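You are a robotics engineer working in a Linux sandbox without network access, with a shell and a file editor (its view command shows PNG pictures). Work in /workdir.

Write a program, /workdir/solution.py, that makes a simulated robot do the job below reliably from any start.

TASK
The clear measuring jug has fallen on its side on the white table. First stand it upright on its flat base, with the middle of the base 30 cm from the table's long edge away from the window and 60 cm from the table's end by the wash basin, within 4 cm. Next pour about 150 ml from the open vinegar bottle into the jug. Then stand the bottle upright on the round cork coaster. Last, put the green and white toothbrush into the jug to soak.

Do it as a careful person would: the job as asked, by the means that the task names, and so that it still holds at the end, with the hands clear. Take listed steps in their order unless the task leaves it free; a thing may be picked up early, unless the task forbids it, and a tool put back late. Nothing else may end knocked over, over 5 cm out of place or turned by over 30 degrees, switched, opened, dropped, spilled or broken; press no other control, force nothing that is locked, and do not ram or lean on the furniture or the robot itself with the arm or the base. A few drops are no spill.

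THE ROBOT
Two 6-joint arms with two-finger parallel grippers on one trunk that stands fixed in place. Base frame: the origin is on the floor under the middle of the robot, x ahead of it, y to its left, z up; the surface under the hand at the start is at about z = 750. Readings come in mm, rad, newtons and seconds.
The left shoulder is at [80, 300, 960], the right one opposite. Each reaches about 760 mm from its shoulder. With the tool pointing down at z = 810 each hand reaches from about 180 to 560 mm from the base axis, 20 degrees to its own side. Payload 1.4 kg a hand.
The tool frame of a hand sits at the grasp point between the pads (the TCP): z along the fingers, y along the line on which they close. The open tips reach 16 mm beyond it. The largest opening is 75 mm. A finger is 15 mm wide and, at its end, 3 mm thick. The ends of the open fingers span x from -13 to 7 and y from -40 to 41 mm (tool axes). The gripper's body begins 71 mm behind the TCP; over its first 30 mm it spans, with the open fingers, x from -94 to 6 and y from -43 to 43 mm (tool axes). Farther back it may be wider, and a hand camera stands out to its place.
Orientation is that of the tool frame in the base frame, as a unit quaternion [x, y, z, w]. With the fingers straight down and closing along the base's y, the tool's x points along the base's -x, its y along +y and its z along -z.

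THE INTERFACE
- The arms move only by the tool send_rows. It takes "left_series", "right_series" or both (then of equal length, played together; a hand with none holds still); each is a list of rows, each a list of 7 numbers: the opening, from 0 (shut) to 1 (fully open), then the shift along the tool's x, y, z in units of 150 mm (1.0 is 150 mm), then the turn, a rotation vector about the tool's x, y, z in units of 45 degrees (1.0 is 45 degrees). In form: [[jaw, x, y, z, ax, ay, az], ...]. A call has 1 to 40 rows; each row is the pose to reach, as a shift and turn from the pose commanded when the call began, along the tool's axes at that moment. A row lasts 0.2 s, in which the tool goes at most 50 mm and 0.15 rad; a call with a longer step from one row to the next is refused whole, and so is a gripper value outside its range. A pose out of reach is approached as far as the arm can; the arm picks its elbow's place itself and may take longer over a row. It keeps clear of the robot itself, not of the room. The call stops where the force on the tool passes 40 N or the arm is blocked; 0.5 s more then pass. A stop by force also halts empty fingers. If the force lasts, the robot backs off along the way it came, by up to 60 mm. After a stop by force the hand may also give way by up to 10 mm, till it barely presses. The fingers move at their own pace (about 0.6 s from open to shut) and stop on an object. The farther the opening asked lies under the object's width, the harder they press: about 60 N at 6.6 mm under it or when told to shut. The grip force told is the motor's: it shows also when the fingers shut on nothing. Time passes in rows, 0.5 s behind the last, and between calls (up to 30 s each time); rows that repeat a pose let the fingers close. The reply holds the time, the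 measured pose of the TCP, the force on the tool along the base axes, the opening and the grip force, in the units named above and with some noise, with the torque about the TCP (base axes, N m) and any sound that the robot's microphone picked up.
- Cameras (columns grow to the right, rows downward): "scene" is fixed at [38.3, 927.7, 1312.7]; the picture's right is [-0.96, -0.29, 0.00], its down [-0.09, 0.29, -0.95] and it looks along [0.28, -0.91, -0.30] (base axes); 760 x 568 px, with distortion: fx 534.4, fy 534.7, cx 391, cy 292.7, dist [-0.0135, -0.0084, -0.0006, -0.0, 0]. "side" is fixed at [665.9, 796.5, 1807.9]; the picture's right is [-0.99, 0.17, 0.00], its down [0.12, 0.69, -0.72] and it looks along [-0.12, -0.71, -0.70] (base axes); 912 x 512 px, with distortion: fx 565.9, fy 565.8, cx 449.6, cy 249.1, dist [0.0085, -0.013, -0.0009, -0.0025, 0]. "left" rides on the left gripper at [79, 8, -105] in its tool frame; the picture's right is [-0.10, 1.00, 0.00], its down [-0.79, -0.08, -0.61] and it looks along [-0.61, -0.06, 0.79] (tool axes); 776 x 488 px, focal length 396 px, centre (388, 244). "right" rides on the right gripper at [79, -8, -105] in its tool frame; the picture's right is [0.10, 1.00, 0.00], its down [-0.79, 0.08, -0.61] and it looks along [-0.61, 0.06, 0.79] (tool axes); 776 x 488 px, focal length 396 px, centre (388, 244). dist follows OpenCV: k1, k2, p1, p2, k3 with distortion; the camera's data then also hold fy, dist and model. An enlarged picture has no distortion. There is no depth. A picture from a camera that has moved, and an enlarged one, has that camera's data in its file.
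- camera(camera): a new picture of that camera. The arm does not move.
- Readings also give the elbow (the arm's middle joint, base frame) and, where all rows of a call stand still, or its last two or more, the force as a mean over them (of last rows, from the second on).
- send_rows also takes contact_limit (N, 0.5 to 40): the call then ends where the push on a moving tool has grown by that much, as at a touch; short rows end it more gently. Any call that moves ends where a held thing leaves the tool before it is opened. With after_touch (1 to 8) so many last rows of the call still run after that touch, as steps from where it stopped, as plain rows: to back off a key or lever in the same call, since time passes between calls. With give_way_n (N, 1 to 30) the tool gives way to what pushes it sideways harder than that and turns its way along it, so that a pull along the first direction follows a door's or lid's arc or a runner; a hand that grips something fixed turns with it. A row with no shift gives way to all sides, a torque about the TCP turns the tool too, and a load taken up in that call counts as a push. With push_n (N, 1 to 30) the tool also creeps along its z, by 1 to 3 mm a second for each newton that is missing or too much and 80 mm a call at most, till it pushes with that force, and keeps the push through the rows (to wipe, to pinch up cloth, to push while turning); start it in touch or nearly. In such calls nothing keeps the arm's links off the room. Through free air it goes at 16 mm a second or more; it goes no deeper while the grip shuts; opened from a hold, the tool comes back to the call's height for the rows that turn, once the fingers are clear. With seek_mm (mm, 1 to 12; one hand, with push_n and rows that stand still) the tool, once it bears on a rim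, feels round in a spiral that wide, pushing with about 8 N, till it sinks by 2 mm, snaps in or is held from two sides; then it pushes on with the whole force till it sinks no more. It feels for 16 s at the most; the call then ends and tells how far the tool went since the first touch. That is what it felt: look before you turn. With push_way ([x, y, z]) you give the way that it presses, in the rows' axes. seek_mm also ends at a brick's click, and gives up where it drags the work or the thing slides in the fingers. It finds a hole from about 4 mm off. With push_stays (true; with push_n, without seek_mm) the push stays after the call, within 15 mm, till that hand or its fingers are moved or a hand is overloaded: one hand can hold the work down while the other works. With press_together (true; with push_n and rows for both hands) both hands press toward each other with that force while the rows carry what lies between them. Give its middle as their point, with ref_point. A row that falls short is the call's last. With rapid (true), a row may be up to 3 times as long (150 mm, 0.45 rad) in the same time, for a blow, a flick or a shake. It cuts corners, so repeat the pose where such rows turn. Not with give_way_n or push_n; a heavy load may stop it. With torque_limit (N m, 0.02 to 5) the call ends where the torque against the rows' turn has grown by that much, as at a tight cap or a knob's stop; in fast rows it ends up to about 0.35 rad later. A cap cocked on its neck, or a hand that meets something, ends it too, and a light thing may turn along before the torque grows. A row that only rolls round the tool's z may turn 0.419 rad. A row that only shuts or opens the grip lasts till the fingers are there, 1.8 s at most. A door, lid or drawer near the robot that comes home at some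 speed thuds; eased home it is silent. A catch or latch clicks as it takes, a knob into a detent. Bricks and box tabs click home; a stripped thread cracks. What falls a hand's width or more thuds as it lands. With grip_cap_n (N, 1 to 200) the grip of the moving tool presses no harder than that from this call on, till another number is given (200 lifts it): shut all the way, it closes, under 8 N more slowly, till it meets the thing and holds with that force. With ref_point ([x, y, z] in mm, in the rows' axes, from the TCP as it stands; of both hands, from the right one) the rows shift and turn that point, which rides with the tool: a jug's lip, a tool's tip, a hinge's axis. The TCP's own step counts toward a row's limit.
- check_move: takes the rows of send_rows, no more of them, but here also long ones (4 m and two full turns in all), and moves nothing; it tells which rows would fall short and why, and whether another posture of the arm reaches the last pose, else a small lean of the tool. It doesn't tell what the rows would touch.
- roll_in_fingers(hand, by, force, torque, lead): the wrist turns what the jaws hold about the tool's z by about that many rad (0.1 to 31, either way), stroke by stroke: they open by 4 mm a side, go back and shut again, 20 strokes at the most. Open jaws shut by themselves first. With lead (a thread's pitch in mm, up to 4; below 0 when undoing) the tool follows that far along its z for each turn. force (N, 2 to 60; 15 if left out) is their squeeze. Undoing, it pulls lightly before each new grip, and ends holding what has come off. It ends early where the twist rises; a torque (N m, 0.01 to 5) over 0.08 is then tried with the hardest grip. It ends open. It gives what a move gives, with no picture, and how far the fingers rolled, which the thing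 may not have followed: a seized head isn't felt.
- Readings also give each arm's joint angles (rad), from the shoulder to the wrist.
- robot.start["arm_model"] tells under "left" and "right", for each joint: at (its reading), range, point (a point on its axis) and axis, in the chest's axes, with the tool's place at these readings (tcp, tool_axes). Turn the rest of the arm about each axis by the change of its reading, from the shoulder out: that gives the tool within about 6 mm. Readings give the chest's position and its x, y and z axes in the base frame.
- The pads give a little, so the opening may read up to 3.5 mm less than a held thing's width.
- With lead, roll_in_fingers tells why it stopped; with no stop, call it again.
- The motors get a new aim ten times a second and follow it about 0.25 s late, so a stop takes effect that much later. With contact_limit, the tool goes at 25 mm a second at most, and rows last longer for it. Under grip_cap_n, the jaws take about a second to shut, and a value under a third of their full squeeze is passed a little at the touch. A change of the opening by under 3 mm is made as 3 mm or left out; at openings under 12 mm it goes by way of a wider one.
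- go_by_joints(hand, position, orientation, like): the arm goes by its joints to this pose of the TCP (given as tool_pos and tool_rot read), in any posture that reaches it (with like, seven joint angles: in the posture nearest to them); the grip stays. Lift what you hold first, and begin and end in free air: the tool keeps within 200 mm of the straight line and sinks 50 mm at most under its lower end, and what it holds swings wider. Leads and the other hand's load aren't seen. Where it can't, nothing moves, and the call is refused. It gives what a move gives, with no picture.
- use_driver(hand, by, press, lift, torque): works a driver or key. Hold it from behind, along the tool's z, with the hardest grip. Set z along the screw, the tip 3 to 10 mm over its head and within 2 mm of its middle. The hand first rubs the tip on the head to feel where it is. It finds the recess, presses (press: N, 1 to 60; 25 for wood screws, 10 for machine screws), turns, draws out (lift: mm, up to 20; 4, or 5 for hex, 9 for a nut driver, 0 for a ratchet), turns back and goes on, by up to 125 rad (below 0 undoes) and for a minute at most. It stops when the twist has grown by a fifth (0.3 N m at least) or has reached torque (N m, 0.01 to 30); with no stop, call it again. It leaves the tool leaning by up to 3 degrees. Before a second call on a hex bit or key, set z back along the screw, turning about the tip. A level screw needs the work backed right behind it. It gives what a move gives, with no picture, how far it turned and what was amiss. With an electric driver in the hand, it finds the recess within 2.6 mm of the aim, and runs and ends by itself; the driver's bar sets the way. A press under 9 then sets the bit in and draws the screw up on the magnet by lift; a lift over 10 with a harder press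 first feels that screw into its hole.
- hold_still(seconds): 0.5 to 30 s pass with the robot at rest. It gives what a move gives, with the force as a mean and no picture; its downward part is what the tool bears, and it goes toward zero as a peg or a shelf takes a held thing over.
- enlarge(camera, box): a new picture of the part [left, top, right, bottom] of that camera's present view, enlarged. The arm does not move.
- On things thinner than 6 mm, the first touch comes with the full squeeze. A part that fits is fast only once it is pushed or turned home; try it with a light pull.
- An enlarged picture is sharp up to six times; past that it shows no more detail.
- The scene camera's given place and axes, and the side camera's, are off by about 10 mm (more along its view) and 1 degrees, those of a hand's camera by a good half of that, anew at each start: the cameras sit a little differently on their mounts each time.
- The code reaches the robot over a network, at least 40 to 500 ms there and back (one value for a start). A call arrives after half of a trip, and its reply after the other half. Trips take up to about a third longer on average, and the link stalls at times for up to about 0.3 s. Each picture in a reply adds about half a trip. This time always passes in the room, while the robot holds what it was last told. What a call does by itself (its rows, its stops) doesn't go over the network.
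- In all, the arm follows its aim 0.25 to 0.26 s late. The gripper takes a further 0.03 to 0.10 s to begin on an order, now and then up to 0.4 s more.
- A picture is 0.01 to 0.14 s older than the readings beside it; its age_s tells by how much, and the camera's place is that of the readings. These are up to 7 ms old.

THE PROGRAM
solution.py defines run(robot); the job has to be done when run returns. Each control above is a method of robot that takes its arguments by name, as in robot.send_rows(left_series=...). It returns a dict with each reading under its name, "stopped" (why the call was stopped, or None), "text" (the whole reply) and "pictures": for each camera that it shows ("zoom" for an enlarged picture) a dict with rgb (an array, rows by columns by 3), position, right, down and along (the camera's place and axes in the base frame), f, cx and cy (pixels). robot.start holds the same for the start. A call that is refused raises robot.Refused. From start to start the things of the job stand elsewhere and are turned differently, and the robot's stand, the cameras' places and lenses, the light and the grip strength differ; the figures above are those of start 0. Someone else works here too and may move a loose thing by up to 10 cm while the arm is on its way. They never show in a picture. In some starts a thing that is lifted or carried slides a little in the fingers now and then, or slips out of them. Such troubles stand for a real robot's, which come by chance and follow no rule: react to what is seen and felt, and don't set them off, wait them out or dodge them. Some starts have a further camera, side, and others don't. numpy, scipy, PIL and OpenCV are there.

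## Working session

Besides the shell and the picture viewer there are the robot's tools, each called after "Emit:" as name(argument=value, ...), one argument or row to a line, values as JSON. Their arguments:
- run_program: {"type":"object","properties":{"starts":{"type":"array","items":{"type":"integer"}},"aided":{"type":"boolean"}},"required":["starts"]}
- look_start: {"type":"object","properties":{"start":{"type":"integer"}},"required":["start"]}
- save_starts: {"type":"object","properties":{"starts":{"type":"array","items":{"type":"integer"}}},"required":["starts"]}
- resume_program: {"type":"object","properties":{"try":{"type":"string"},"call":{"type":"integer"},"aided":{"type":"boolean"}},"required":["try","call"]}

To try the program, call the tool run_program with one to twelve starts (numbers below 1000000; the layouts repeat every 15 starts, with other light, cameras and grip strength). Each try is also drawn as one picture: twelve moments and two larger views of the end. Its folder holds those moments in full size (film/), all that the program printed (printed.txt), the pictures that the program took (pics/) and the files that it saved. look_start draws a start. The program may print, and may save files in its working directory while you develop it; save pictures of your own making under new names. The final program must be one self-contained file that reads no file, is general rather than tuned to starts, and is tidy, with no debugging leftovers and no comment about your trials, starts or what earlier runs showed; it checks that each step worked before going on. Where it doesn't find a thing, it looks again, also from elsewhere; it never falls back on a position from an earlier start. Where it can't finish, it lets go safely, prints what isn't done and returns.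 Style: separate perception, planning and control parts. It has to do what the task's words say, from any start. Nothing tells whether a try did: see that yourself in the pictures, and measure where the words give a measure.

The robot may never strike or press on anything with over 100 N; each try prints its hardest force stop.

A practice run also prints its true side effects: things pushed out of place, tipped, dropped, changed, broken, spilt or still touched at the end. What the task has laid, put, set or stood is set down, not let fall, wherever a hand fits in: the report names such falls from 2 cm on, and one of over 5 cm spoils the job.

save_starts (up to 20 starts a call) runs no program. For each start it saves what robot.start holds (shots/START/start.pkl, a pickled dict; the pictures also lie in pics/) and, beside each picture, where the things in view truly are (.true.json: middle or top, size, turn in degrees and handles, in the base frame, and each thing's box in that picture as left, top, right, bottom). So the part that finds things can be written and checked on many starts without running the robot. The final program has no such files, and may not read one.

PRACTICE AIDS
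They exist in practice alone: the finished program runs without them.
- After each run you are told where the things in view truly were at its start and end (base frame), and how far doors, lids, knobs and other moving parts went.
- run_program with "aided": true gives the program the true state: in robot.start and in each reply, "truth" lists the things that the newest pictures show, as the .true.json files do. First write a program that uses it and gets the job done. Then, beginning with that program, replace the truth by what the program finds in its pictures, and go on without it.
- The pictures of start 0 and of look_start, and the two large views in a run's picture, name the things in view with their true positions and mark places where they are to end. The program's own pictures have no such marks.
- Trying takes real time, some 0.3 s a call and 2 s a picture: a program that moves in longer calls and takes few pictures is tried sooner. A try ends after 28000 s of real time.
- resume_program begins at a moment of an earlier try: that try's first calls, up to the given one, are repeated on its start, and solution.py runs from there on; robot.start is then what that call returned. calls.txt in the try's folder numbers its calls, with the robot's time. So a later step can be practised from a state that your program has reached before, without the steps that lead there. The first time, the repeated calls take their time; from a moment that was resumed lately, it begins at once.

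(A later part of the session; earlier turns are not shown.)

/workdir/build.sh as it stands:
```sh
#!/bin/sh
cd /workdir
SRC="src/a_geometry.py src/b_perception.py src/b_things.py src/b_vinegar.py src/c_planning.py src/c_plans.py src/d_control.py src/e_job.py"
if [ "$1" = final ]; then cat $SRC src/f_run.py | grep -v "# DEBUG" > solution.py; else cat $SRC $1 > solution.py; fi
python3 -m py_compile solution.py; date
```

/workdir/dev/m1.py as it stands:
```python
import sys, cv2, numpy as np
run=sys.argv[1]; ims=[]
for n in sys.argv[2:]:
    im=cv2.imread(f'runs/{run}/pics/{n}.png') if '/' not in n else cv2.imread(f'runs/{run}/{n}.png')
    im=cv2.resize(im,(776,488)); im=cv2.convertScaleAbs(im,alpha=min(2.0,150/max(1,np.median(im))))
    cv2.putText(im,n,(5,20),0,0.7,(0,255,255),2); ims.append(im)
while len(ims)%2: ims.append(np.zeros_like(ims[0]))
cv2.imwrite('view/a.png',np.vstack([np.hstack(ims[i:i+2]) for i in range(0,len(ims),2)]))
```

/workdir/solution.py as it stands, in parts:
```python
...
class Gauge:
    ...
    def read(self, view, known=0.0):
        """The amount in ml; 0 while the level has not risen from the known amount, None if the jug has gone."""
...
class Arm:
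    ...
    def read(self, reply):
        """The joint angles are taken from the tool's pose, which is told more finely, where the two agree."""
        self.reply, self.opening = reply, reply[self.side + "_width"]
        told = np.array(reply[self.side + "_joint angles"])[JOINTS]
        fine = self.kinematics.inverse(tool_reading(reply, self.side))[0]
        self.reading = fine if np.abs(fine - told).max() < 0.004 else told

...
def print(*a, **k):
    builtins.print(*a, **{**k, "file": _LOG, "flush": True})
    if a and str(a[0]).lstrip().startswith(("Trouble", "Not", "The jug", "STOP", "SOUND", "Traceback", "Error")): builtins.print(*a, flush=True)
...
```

Emit:
resume_program(
  try="036_start45",
  call=56,
  aided=true,
)

```text
start 45: the program ran to its end; ended at 300 s after 83 calls; force stops 0; side effects: none; picture: runs/038_start45/film.png
truly, at the start (base frame, mm): measuring jug middle [423.0, -133.0, 798.0], turned -81.0 degrees; white table top [720.0, -90.0, 750.0], turned -90.0 degrees; vinegar bottle middle [300.0, 162.0, 866.0], turned -118.0 degrees; coaster middle [383.0, 290.0, 753.0], turned -91.0 degrees; old toothbrush middle [299.0, -124.0, 758.0], turned 55.0 degrees; spray bottle middle [435.0, -370.0, 885.0], turned -20.0 degrees; lid middle [250.0, 270.0, 759.0], turned -90.0 degrees; dry dropping middle [611.0, 328.0, 752.0], turned -35.0 degrees; blue cold water paddle middle [750.0, 348.0, 950.0], turned to -0.0 degrees (shut 0.0, open 20.0); red hot water paddle middle [754.0, 451.0, 950.0], turned to -0.0 degrees (shut 0.0, open 20.0); drip tray grille middle [782.0, 402.0, 778.0], turned -92.0 degrees; drip tray middle [782.0, 402.0, 768.0], turned -92.0 degrees; bar of soap middle [649.0, -70.0, 765.0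], turned -90.0 degrees
truly, at the end (base frame, mm): measuring jug middle [512.0, 61.0, 822.0], turned 37.0 degrees; white table top [720.0, -90.0, 750.0], turned -90.0 degrees; vinegar bottle middle [300.0, 162.0, 866.0], turned -118.0 degrees; coaster middle [383.0, 290.0, 753.0], turned -91.0 degrees; old toothbrush middle [299.0, -124.0, 758.0], turned 55.0 degrees; spray bottle trigger middle [400.0, -358.0, 975.0], turned to -0.0 degrees (shut 0.0, open 20.0); lid middle [250.0, 270.0, 759.0], turned -90.0 degrees; spray bottle middle [435.0, -370.0, 885.0], turned -20.0 degrees; blue cold water paddle middle [750.0, 348.0, 950.0], turned to -0.0 degrees (shut 0.0, open 20.0); bar of soap middle [649.0, -70.0, 765.0], turned -90.0 degrees; red hot water paddle middle [754.0, 451.0, 950.0], turned to -0.0 degrees (shut 0.0, open 20.0)
truly, parts that move: blue cold water paddle turns from 0 (shut) to 20 (open) degrees: -0 at the start, -0 to -0 on the way, -0 at the end; red hot water paddle turns from 0 (shut) to 20 (open) degrees: -0 at the start, -0 to -0 on the way, -0 at the end; spray bottle trigger turns from 0 (shut) to 20 (open) degrees: -0 at the start, -0 to -0 on the way, -0 at the end
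```

```bash
cd /workdir; cat runs/038_start45/log.txt
```

```text
== stand_jug: call 56, t 0, cpu 1, mem 168
  plans jug [-1.0, -1.0]
  plans jug [-1.0, 0.0]
  move 1.3 load 0.00
  recheck jug [-1.8  2.2  0. ] 0.47 0.77
  lead 0.018
  move 3.6 0.5 load 0.00
  recheck jug [-1.7  1.1  0. ] 0.47 0.61
  lead -0.06
  move 3.3 1.6 load 0.00
  hold jug False [-0.  3.  3.] [-2.  0.  3.] 0.41 9.1
  move 7.1 1.5 load 0.12
  hold jug True [0. 0. 1.] [-0. -0.  3.] 0.58 9.1
  move 2.3 load 0.12
  down [1.3 1.5 1.6] 86.2
  found jug [591. -55. 799.] 2 0.29
== stand_jug: call 96, t 206, cpu 46, mem 331
  plans jug [1.18, 0.04]
  move 1.8 load 0.00
  recheck jug [-8.   1.7  0. ] 0.59 0.58
  lead -0.196
  move 3.2 4.2 1.5 load 0.00
  recheck jug [ 0.1 -2.   0. ] 0.51 0.59
  lead -0.097
  move 4.6 1.0 load 0.00
  hold jug False [-0. -0.  1.] [-0. -4. -1.] 0.66 2.8
  move 3.3 load 0.12
  hold jug True [ 3. -1.  0.] [ 1. -4.  1.] 0.47 2.8
  move 5.6 3.8 2.7 load 0.12
  down [-0.7 -0.3  0.1] 0.2
  found jug [495.  46. 750.] 2 0.39
== pour: call 139, t 300, cpu 63, mem 358
```

View /workdir/runs/038_start45/film.png

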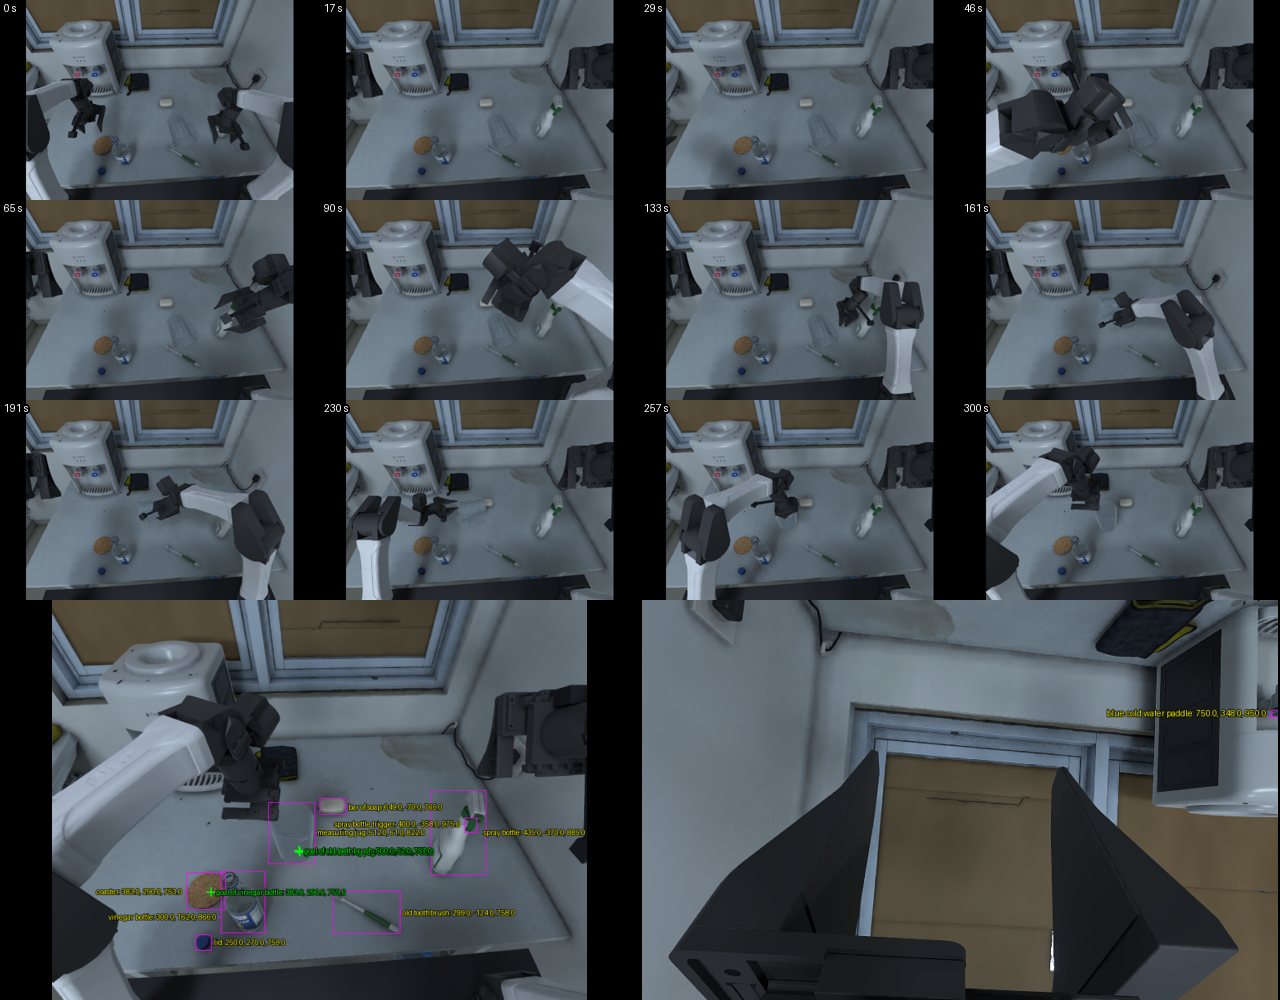

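```bash
cd /workdir; grep -h -B1 "lead" runs/03[5-8]*/log.txt | grep -v "^--" | paste - - | awk '{print $2, $NF}' | sort -k1,1 -k2,2n | awk '{a[$1]=a[$1]" "$2} END{for(k in a) print k":"a[k]}'; ./build.sh final; awk 'length>120' solution.py | wc -l; grep -c DEBUG solution.py; wc -l solution.py; cp solution.py dev/final_v2.py; python3 - <<'E'
import ast,builtins
src=open('/workdir/solution.py').read(); t=ast.parse(src)
names={n.id for n in ast.walk(t) if isinstance(n,ast.Name) and isinstance(n.ctx,ast.Load)}
defined={n.id for n in ast.walk(t) if isinstance(n,ast.Name) and isinstance(n.ctx,ast.Store)}|{n.name for n in ast.walk(t) if isinstance(n,(ast.FunctionDef,ast.ClassDef))}|{a.arg for n in ast.walk(t) if isinstance(n,ast.arguments) for a in n.args+n.kwonlyargs+[x for x in (n.vararg,n.kwarg) if x]}|{(a.asname or a.name) for n in ast.walk(t) if isinstance(n,(ast.Import,ast.ImportFrom)) for a in n.names}|{n.name for n in ast.walk(t) if isinstance(n,ast.ExceptHandler)}
print('undefined',names-defined-set(dir(builtins)))
attrs={n.attr for n in ast.walk(t) if isinstance(n,ast.Attribute)}
print('unused',{n.name for n in ast.walk(t) if isinstance(n,(ast.FunctionDef,ast.ClassDef))}-names-attrs)
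E
```

```text
coaster: -0.105 -0.078 -0.047 -0.001
jug: -0.226 -0.207 -0.196 -0.194 -0.19 -0.185 -0.177 -0.172 -0.168 -0.167 -0.148 -0.147 -0.136 -0.131 -0.128 -0.103 -0.099 -0.097 -0.064 -0.063 -0.06 -0.052 -0.033 -0.032 -0.003 -0.001 -0.001 -0.001 0.002 0.018 0.516
brush: -0.188 -0.175 -0.166 -0.156 -0.154 -0.147 -0.133 -0.109
bottle: -0.139 -0.112 -0.104 -0.067 -0.063 -0.06 -0.051 -0.007 -0.004 -0.001
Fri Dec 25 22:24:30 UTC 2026
0
0
2455 solution.py
undefined set()
unused {'__setitem__', '__getitem__'}
```

Emit:
run_program(
  starts=[110,111,112,113,114],
  aided=false,
)

```text
start 110: the program ran to its end; ended at 1195 s after 469 calls; force stops 0; side effects: none; picture: runs/039_start110/film.png
truly, at the start (base frame, mm): measuring jug middle [473.0, -183.0, 798.0], turned -81.0 degrees; white table top [770.0, -140.0, 750.0], turned -90.0 degrees; vinegar bottle middle [382.0, 142.0, 866.0], turned 14.0 degrees; coaster middle [441.0, 279.0, 753.0], turned 55.0 degrees; old toothbrush middle [364.0, -400.0, 758.0], turned 114.0 degrees; spray bottle trigger middle [450.0, -408.0, 975.0], turned to -0.0 degrees (shut 0.0, open 20.0); spray bottle middle [485.0, -420.0, 885.0], turned -20.0 degrees; lid middle [299.0, 220.0, 759.0], turned -90.0 degrees; dry dropping middle [661.0, 278.0, 752.0], turned -35.0 degrees; bar of soap middle [699.0, -120.0, 765.0], turned -90.0 degrees; blue cold water paddle middle [800.0, 298.0, 950.0], turned to -0.0 degrees (shut 0.0, open 20.0); red hot water paddle middle [804.0, 401.0, 950.0], turned to -0.0 degrees (shut 0.0, open 20.0)
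truly, at the end (base frame, mm): measuring jug middle [564.0, 2.0, 822.0], turned 20.0 degrees; white table top [770.0, -140.0, 750.0], turned -90.0 degrees; vinegar bottle middle [443.0, 272.0, 872.0], turned 40.0 degrees; coaster middle [443.0, 279.0, 753.0], turned 54.0 degrees; old toothbrush middle [696.0, -501.0, 758.0], turned -170.0 degrees; spray bottle trigger middle [450.0, -408.0, 975.0], turned to -0.0 degrees (shut 0.0, open 20.0); spray bottle middle [485.0, -420.0, 885.0], turned -20.0 degrees; lid middle [299.0, 220.0, 759.0], turned -90.0 degrees
truly, parts that move: spray bottle trigger turns from 0 (shut) to 20 (open) degrees: -0 at the start, -0 to -0 on the way, -0 at the end; blue cold water paddle turns from 0 (shut) to 20 (open) degrees: -0 at the start, -0 to -0 on the way, -0 at the end; red hot water paddle turns from 0 (shut) to 20 (open) degrees: -0 at the start, -0 to -0 on the way, -0 at the end
Trouble: the right arm was stopped: stopped in row 4 (right hand): the held thing left the tool; the commanded pose is now the measured one
Trouble: no hand can take the brush as it lies
Trouble: no hand can take the brush as it lies
Trouble: no hand can take the brush as it lies
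Trouble: the brush is nowhere to be seen
Trouble: no hand can take the brush as it lies
Trouble: no hand can take the brush as it lies
Not done: the toothbrush is not in the jug
The jug holds about 147 ml.

start 111: the program ran to its end; ended at 610 s after 216 calls; force stops 0; side effects: none; picture: runs/039_start111/film.png
truly, at the start (base frame, mm): measuring jug middle [371.0, -126.0, 803.0], turned -90.0 degrees; white table top [670.0, -90.0, 750.0], turned -90.0 degrees; vinegar bottle middle [376.0, 342.0, 866.0], turned 152.0 degrees; coaster middle [494.0, 325.0, 753.0], turned 168.0 degrees; old toothbrush middle [317.0, -120.0, 758.0], turned 142.0 degrees; spray bottle trigger middle [430.0, -309.0, 975.0], turned to -0.0 degrees (shut 0.0, open 20.0); spray bottle middle [465.0, -321.0, 885.0], turned -20.0 degrees; dry dropping middle [561.0, 328.0, 752.0], turned -35.0 degrees; blue cold water paddle middle [700.0, 348.0, 950.0], turned to -0.0 degrees (shut 0.0, open 20.0); lid middle [280.0, 319.0, 759.0], turned -90.0 degrees; dry dropping middle [706.0, 273.0, 751.0], turned -155.0 degrees; red hot water paddle middle [704.0, 451.0, 950.0], turned to -0.0 degrees (shut 0.0, open 20.0); dry dropping middle [720.0, 256.0, 751.0], turned -145.0 degrees; drip tray grille middle [732.0, 402.0, 778.0], turned -92.0 degrees; bar of soap middle [599.0, -70.0, 765.0], turned -90.0 degrees; drip tray middle [732.0, 402.0, 768.0], turned -92.0 degrees
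truly, at the end (base frame, mm): measuring jug middle [469.0, 49.0, 822.0], turned -3.0 degrees; white table top [670.0, -90.0, 750.0], turned -90.0 degrees; vinegar bottle middle [495.0, 324.0, 872.0], turned 153.0 degrees; coaster middle [494.0, 325.0, 753.0], turned 168.0 degrees; old toothbrush middle [455.0, 60.0, 838.0], turned -104.0 degrees; spray bottle trigger middle [430.0, -309.0, 975.0], turned to -0.0 degrees (shut 0.0, open 20.0); spray bottle middle [465.0, -321.0, 885.0], turned -20.0 degrees; blue cold water paddle middle [700.0, 348.0, 950.0], turned to -0.0 degrees (shut 0.0, open 20.0); lid middle [280.0, 319.0, 759.0], turned -90.0 degrees
truly, parts that move: spray bottle trigger turns from 0 (shut) to 20 (open) degrees: -0 at the start, -0 to -0 on the way, -0 at the end; blue cold water paddle turns from 0 (shut) to 20 (open) degrees: -0 at the start, -0 to -0 on the way, -0 at the end; red hot water paddle turns from 0 (shut) to 20 (open) degrees: -0 at the start, -0 to -0 on the way, -0 at the end
The jug holds about 154 ml.

start 112: the program ran to its end; ended at 909 s after 344 calls; force stops 0; side effects: none; picture: runs/039_start112/film.png
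truly, at the start (base frame, mm): measuring jug middle [473.0, -283.0, 798.0], turned -81.0 degrees; white table top [770.0, -240.0, 750.0], turned -90.0 degrees; vinegar bottle middle [345.0, 30.0, 866.0], turned -10.0 degrees; coaster middle [471.0, 245.0, 753.0], turned 5.0 degrees; old toothbrush middle [299.0, -281.0, 758.0], turned 60.0 degrees; spray bottle trigger middle [457.0, -508.0, 975.0], turned to -0.0 degrees (shut 0.0, open 20.0); lid middle [306.0, 120.0, 759.0], turned -90.0 degrees; spray bottle middle [492.0, -520.0, 885.0], turned -20.0 degrees; bar of soap middle [699.0, -220.0, 765.0], turned -90.0 degrees; red hot water paddle middle [804.0, 301.0, 950.0], turned to -0.0 degrees (shut 0.0, open 20.0); blue cold water paddle middle [800.0, 198.0, 950.0], turned to -0.0 degrees (shut 0.0, open 20.0)
truly, at the end (base frame, mm): measuring jug middle [557.0, -117.0, 822.0], turned -59.0 degrees; white table top [770.0, -240.0, 750.0], turned -90.0 degrees; vinegar bottle middle [463.0, 238.0, 872.0], turned 23.0 degrees; coaster middle [473.0, 245.0, 753.0], turned 5.0 degrees; old toothbrush middle [540.0, -107.0, 835.0], turned -1.0 degrees; spray bottle trigger middle [457.0, -508.0, 975.0], turned to -0.0 degrees (shut 0.0, open 20.0)
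truly, parts that move: spray bottle trigger turns from 0 (shut) to 20 (open) degrees: -0 at the start, -0 to -0 on the way, -0 at the end; red hot water paddle turns from 0 (shut) to 20 (open) degrees: -0 at the start, -0 to -0 on the way, -0 at the end; blue cold water paddle turns from 0 (shut) to 20 (open) degrees: -0 at the start, -0 to -0 on the way, -0 at the end
Trouble: the jug is no longer where it was
The jug holds about 155 ml.

start 113: the program ran to its end; ended at 633 s after 265 calls; force stops 0; side effects: none; picture: runs/039_start113/film.png
truly, at the start (base frame, mm): measuring jug middle [411.0, -191.0, 801.0], turned -98.0 degrees; white table top [720.0, -190.0, 750.0], turned -90.0 degrees; vinegar bottle middle [337.0, 113.0, 866.0], turned -39.0 degrees; coaster middle [455.0, 444.0, 753.0], turned 118.0 degrees; old toothbrush middle [397.0, -234.0, 758.0], turned -11.0 degrees; spray bottle trigger middle [480.0, -368.0, 975.0], turned to -0.0 degrees (shut 0.0, open 20.0); lid middle [330.0, 260.0, 759.0], turned -90.0 degrees; spray bottle middle [515.0, -380.0, 885.0], turned -20.0 degrees; dry dropping middle [611.0, 228.0, 752.0], turned -35.0 degrees; bar of soap middle [649.0, -170.0, 765.0], turned -90.0 degrees; blue cold water paddle middle [750.0, 248.0, 950.0], turned to -0.0 degrees (shut 0.0, open 20.0); red hot water paddle middle [754.0, 351.0, 950.0], turned to -0.0 degrees (shut 0.0, open 20.0); drip tray grille middle [782.0, 302.0, 778.0], turned -92.0 degrees; drip tray middle [782.0, 302.0, 768.0], turned -92.0 degrees
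truly, at the end (base frame, mm): measuring jug middle [506.0, -67.0, 822.0], turned -66.0 degrees; white table top [720.0, -190.0, 750.0], turned -90.0 degrees; vinegar bottle middle [458.0, 443.0, 872.0], turned 93.0 degrees; coaster middle [456.0, 444.0, 753.0], turned 118.0 degrees; old toothbrush middle [510.0, -59.0, 838.0], turned 126.0 degrees; spray bottle trigger middle [480.0, -368.0, 975.0], turned to -0.0 degrees (shut 0.0, open 20.0); spray bottle middle [515.0, -380.0, 885.0], turned -20.0 degrees; lid middle [330.0, 260.0, 759.0], turned -90.0 degrees
truly, parts that move: spray bottle trigger turns from 0 (shut) to 20 (open) degrees: -0 at the start, -0 to -0 on the way, -0 at the end; blue cold water paddle turns from 0 (shut) to 20 (open) degrees: -0 at the start, -0 to -0 on the way, -0 at the end; red hot water paddle turns from 0 (shut) to 20 (open) degrees: -0 at the start, -0 to -0 on the way, -0 at the end
The jug holds about 139 ml.

start 114: the program ran to its end; ended at 795 s after 328 calls; force stops 0; side effects: none; picture: runs/039_start114/film.png
truly, at the start (base frame, mm): measuring jug middle [473.0, -83.0, 798.0], turned -81.0 degrees; white table top [770.0, -40.0, 750.0], turned -90.0 degrees; vinegar bottle middle [464.0, 246.0, 866.0], turned 79.0 degrees; coaster middle [350.0, 503.0, 753.0], turned -110.0 degrees; old toothbrush middle [310.0, -90.0, 758.0], turned 97.0 degrees; lid middle [292.0, 320.0, 759.0], turned -90.0 degrees; spray bottle trigger middle [443.0, -308.0, 975.0], turned to -0.0 degrees (shut 0.0, open 20.0); spray bottle middle [478.0, -320.0, 885.0], turned -20.0 degrees; bar of soap middle [699.0, -20.0, 765.0], turned -90.0 degrees
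truly, at the end (base frame, mm): measuring jug middle [569.0, 103.0, 822.0], turned -2.0 degrees; white table top [770.0, -40.0, 750.0], turned -90.0 degrees; vinegar bottle middle [354.0, 500.0, 872.0], turned 125.0 degrees; coaster middle [356.0, 506.0, 753.0], turned -110.0 degrees; old toothbrush middle [560.0, 96.0, 838.0], turned 119.0 degrees; spray bottle trigger middle [443.0, -308.0, 975.0], turned to -0.0 degrees (shut 0.0, open 20.0); spray bottle middle [478.0, -320.0, 885.0], turned -20.0 degrees; lid middle [292.0, 320.0, 759.0], turned -90.0 degrees
truly, parts that move: spray bottle trigger turns from 0 (shut) to 20 (open) degrees: -0 at the start, -0 to -0 on the way, -0 at the end; blue cold water paddle turns from 0 (shut) to 20 (open) degrees: -0 at the start, -0 to -0 on the way, -0 at the end; red hot water paddle turns from 0 (shut) to 20 (open) degrees: -0 at the start, -0 to -0 on the way, -0 at the end
Trouble: the jug is no longer where it was
The jug holds about 151 ml.
```

View /workdir/runs/039_start110/film.png

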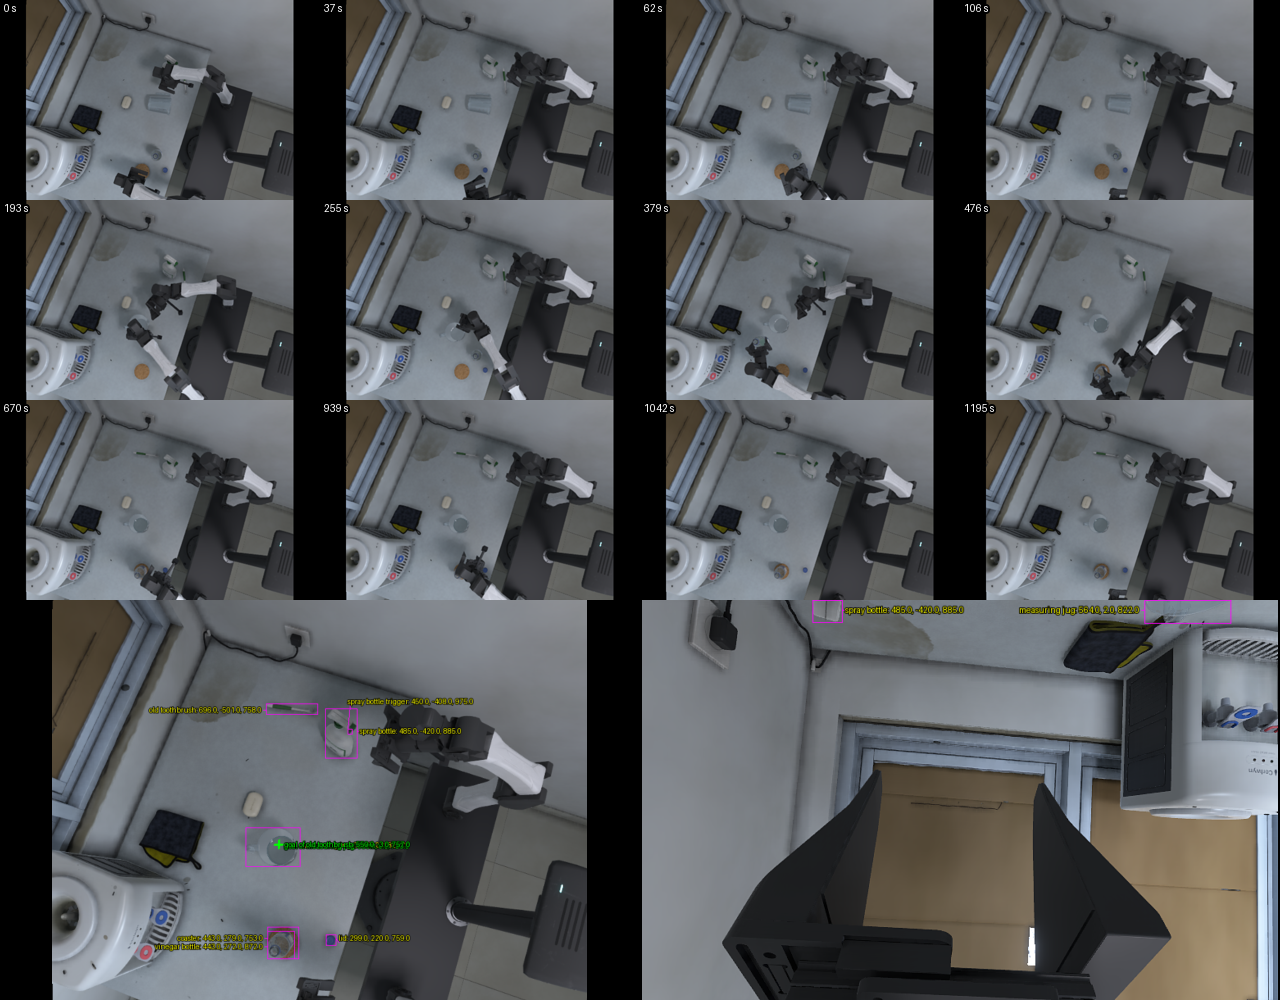

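```bash
cd /workdir; grep -n "go_by_joints" runs/039_start110/calls.txt; ls runs/039_start110/pics | grep png | tr '\n' ' '; grep -n -B14 -A6 "left the tool" runs/025_start2/printed.txt | head -60
```

```text
242:242 578.3 s go_by_joints
000_left.png 000_right.png 000_scene.png 000_side.png 015_left.png 019_left.png 022_left.png 028_left.png 032_left.png 035_left.png 039_left.png 043_left.png 048_right.png 052_right.png 055_right.png 059_right.png 063_right.png 067_right.png 070_right.png 077_left.png 082_left.png 089_left.png 098_right.png 100_left.png 113_right.png 118_right.png 122_right.png 128_left.png 133_left.png 139_left.png 146_right.png 148_left.png 161_right.png 165_right.png 171_left.png 174_left.png 182_left.png 188_right.png 191_right.png 193_zoom.png 196_zoom.png 198_zoom.png 200_zoom.png 202_zoom.png 204_zoom.png 206_zoom.png 208_zoom.png 210_zoom.png 213_zoom.png 215_zoom.png 217_zoom.png 219_zoom.png 221_zoom.png 224_zoom.png 233_right.png 235_left.png 249_left.png 253_left.png 258_right.png 263_right.png 267_right.png 270_right.png 278_right.png 283_right.png 288_right.png 293_right.png 298_left.png 303_right.png 308_right.png 312_right.png 316_right.png 322_left.png 327_right.png 331_right.png 336_right.png 341_right.png 346_left.png 351_right.png 356_right.png 361_right.png 365_right.png 371_left.png 376_right.png 380_right.png 384_right.png 390_left.png 394_left.png 398_left.png 403_right.png 408_right.png 412_right.png 416_right.png 421_left.png 425_left.png 430_left.png 434_left.png 439_right.png 443_right.png 448_right.png 452_right.png 457_left.png 461_left.png 465_left.png 470_left.png 476_right.png 480_right.png 485_left.png 491_right.png 495_right.png 500_right.png 504_right.png 509_left.png 515_right.png 519_right.png 34-  move 2.6 load 0.56
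35-  hold bottle [ 2. -1.  3.] [ 0. -1.  0.] 0.43  hold bottle [-11.  -1.  -7.] [ 0. -5.  0.] 0.46 1.08 64.5
36-  recheck coaster [ 0.7 -0.1  0. ] 0.63 1.0
37-  move 1.4 load 0.53
38-  down [ 0.7 -0.5 -3.2] 0.4
39-  found bottle [468. 495. 755.] 2 0.27
40-  found brush [ 281. -208.  755.] 2 0.5
41-== soak_brush: call 187, t 432, cpu 99, mem 400
42-  plans brush [0.8, 1.21]
43-  move 1.1 load 0.00
44-  recheck brush [-0.3 -0.5  0. ] 0.86 0.47
45-  move 1.0 load 0.00
46-  recheck brush [-0.3 -2.2  0. ] 0.74 0.47
47-  move 3.4 2.2 1.8 load 0.00
48:  STOP stopped in row 8 (right hand): the held thing left the tool; the commanded pose is now the measured one 33
49:Trouble: the right arm was stopped: stopped in row 8 (right hand): the held thing left the tool; the commanded pose is now the measured one
50-  found jug [491.  49. 750.] 2 0.38
51-  found bottle [469. 493. 753.] 2 0.27
52-  found coaster [466. 494. 750.] 2 0.2
53-  found brush [ 280. -207.  755.] 2 0.51
54-== soak_brush: call 232, t 538, cpu 120, mem 400
55-  plans brush [0.81, 1.3]
```

```bash
cd /workdir; sed -n 222,246p runs/039_start110/calls.txt; python3 dev/m1.py 039_start110 270_right 278_right 283_right 288_right 293_right 303_right
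```

```text
222 534.2 s send_rows
223 535.1 s send_rows
224 536.3 s hold_still
225 536.5 s camera
226 543.1 s send_rows
227 544.7 s send_rows
228 545.9 s hold_still
229 546.0 s camera
230 550.0 s send_rows
231 551.2 s hold_still
232 551.4 s camera
233 555.8 s send_rows
234 557.5 s send_rows
235 559.6 s send_rows
236 561.1 s send_rows
237 564.0 s send_rows
238 565.1 s hold_still
239 565.3 s camera
240 575.5 s send_rows
241 577.4 s send_rows
242 578.3 s go_by_joints
243 579.5 s hold_still
244 579.7 s camera
245 581.7 s send_rows
246 586.8 s send_rows
```

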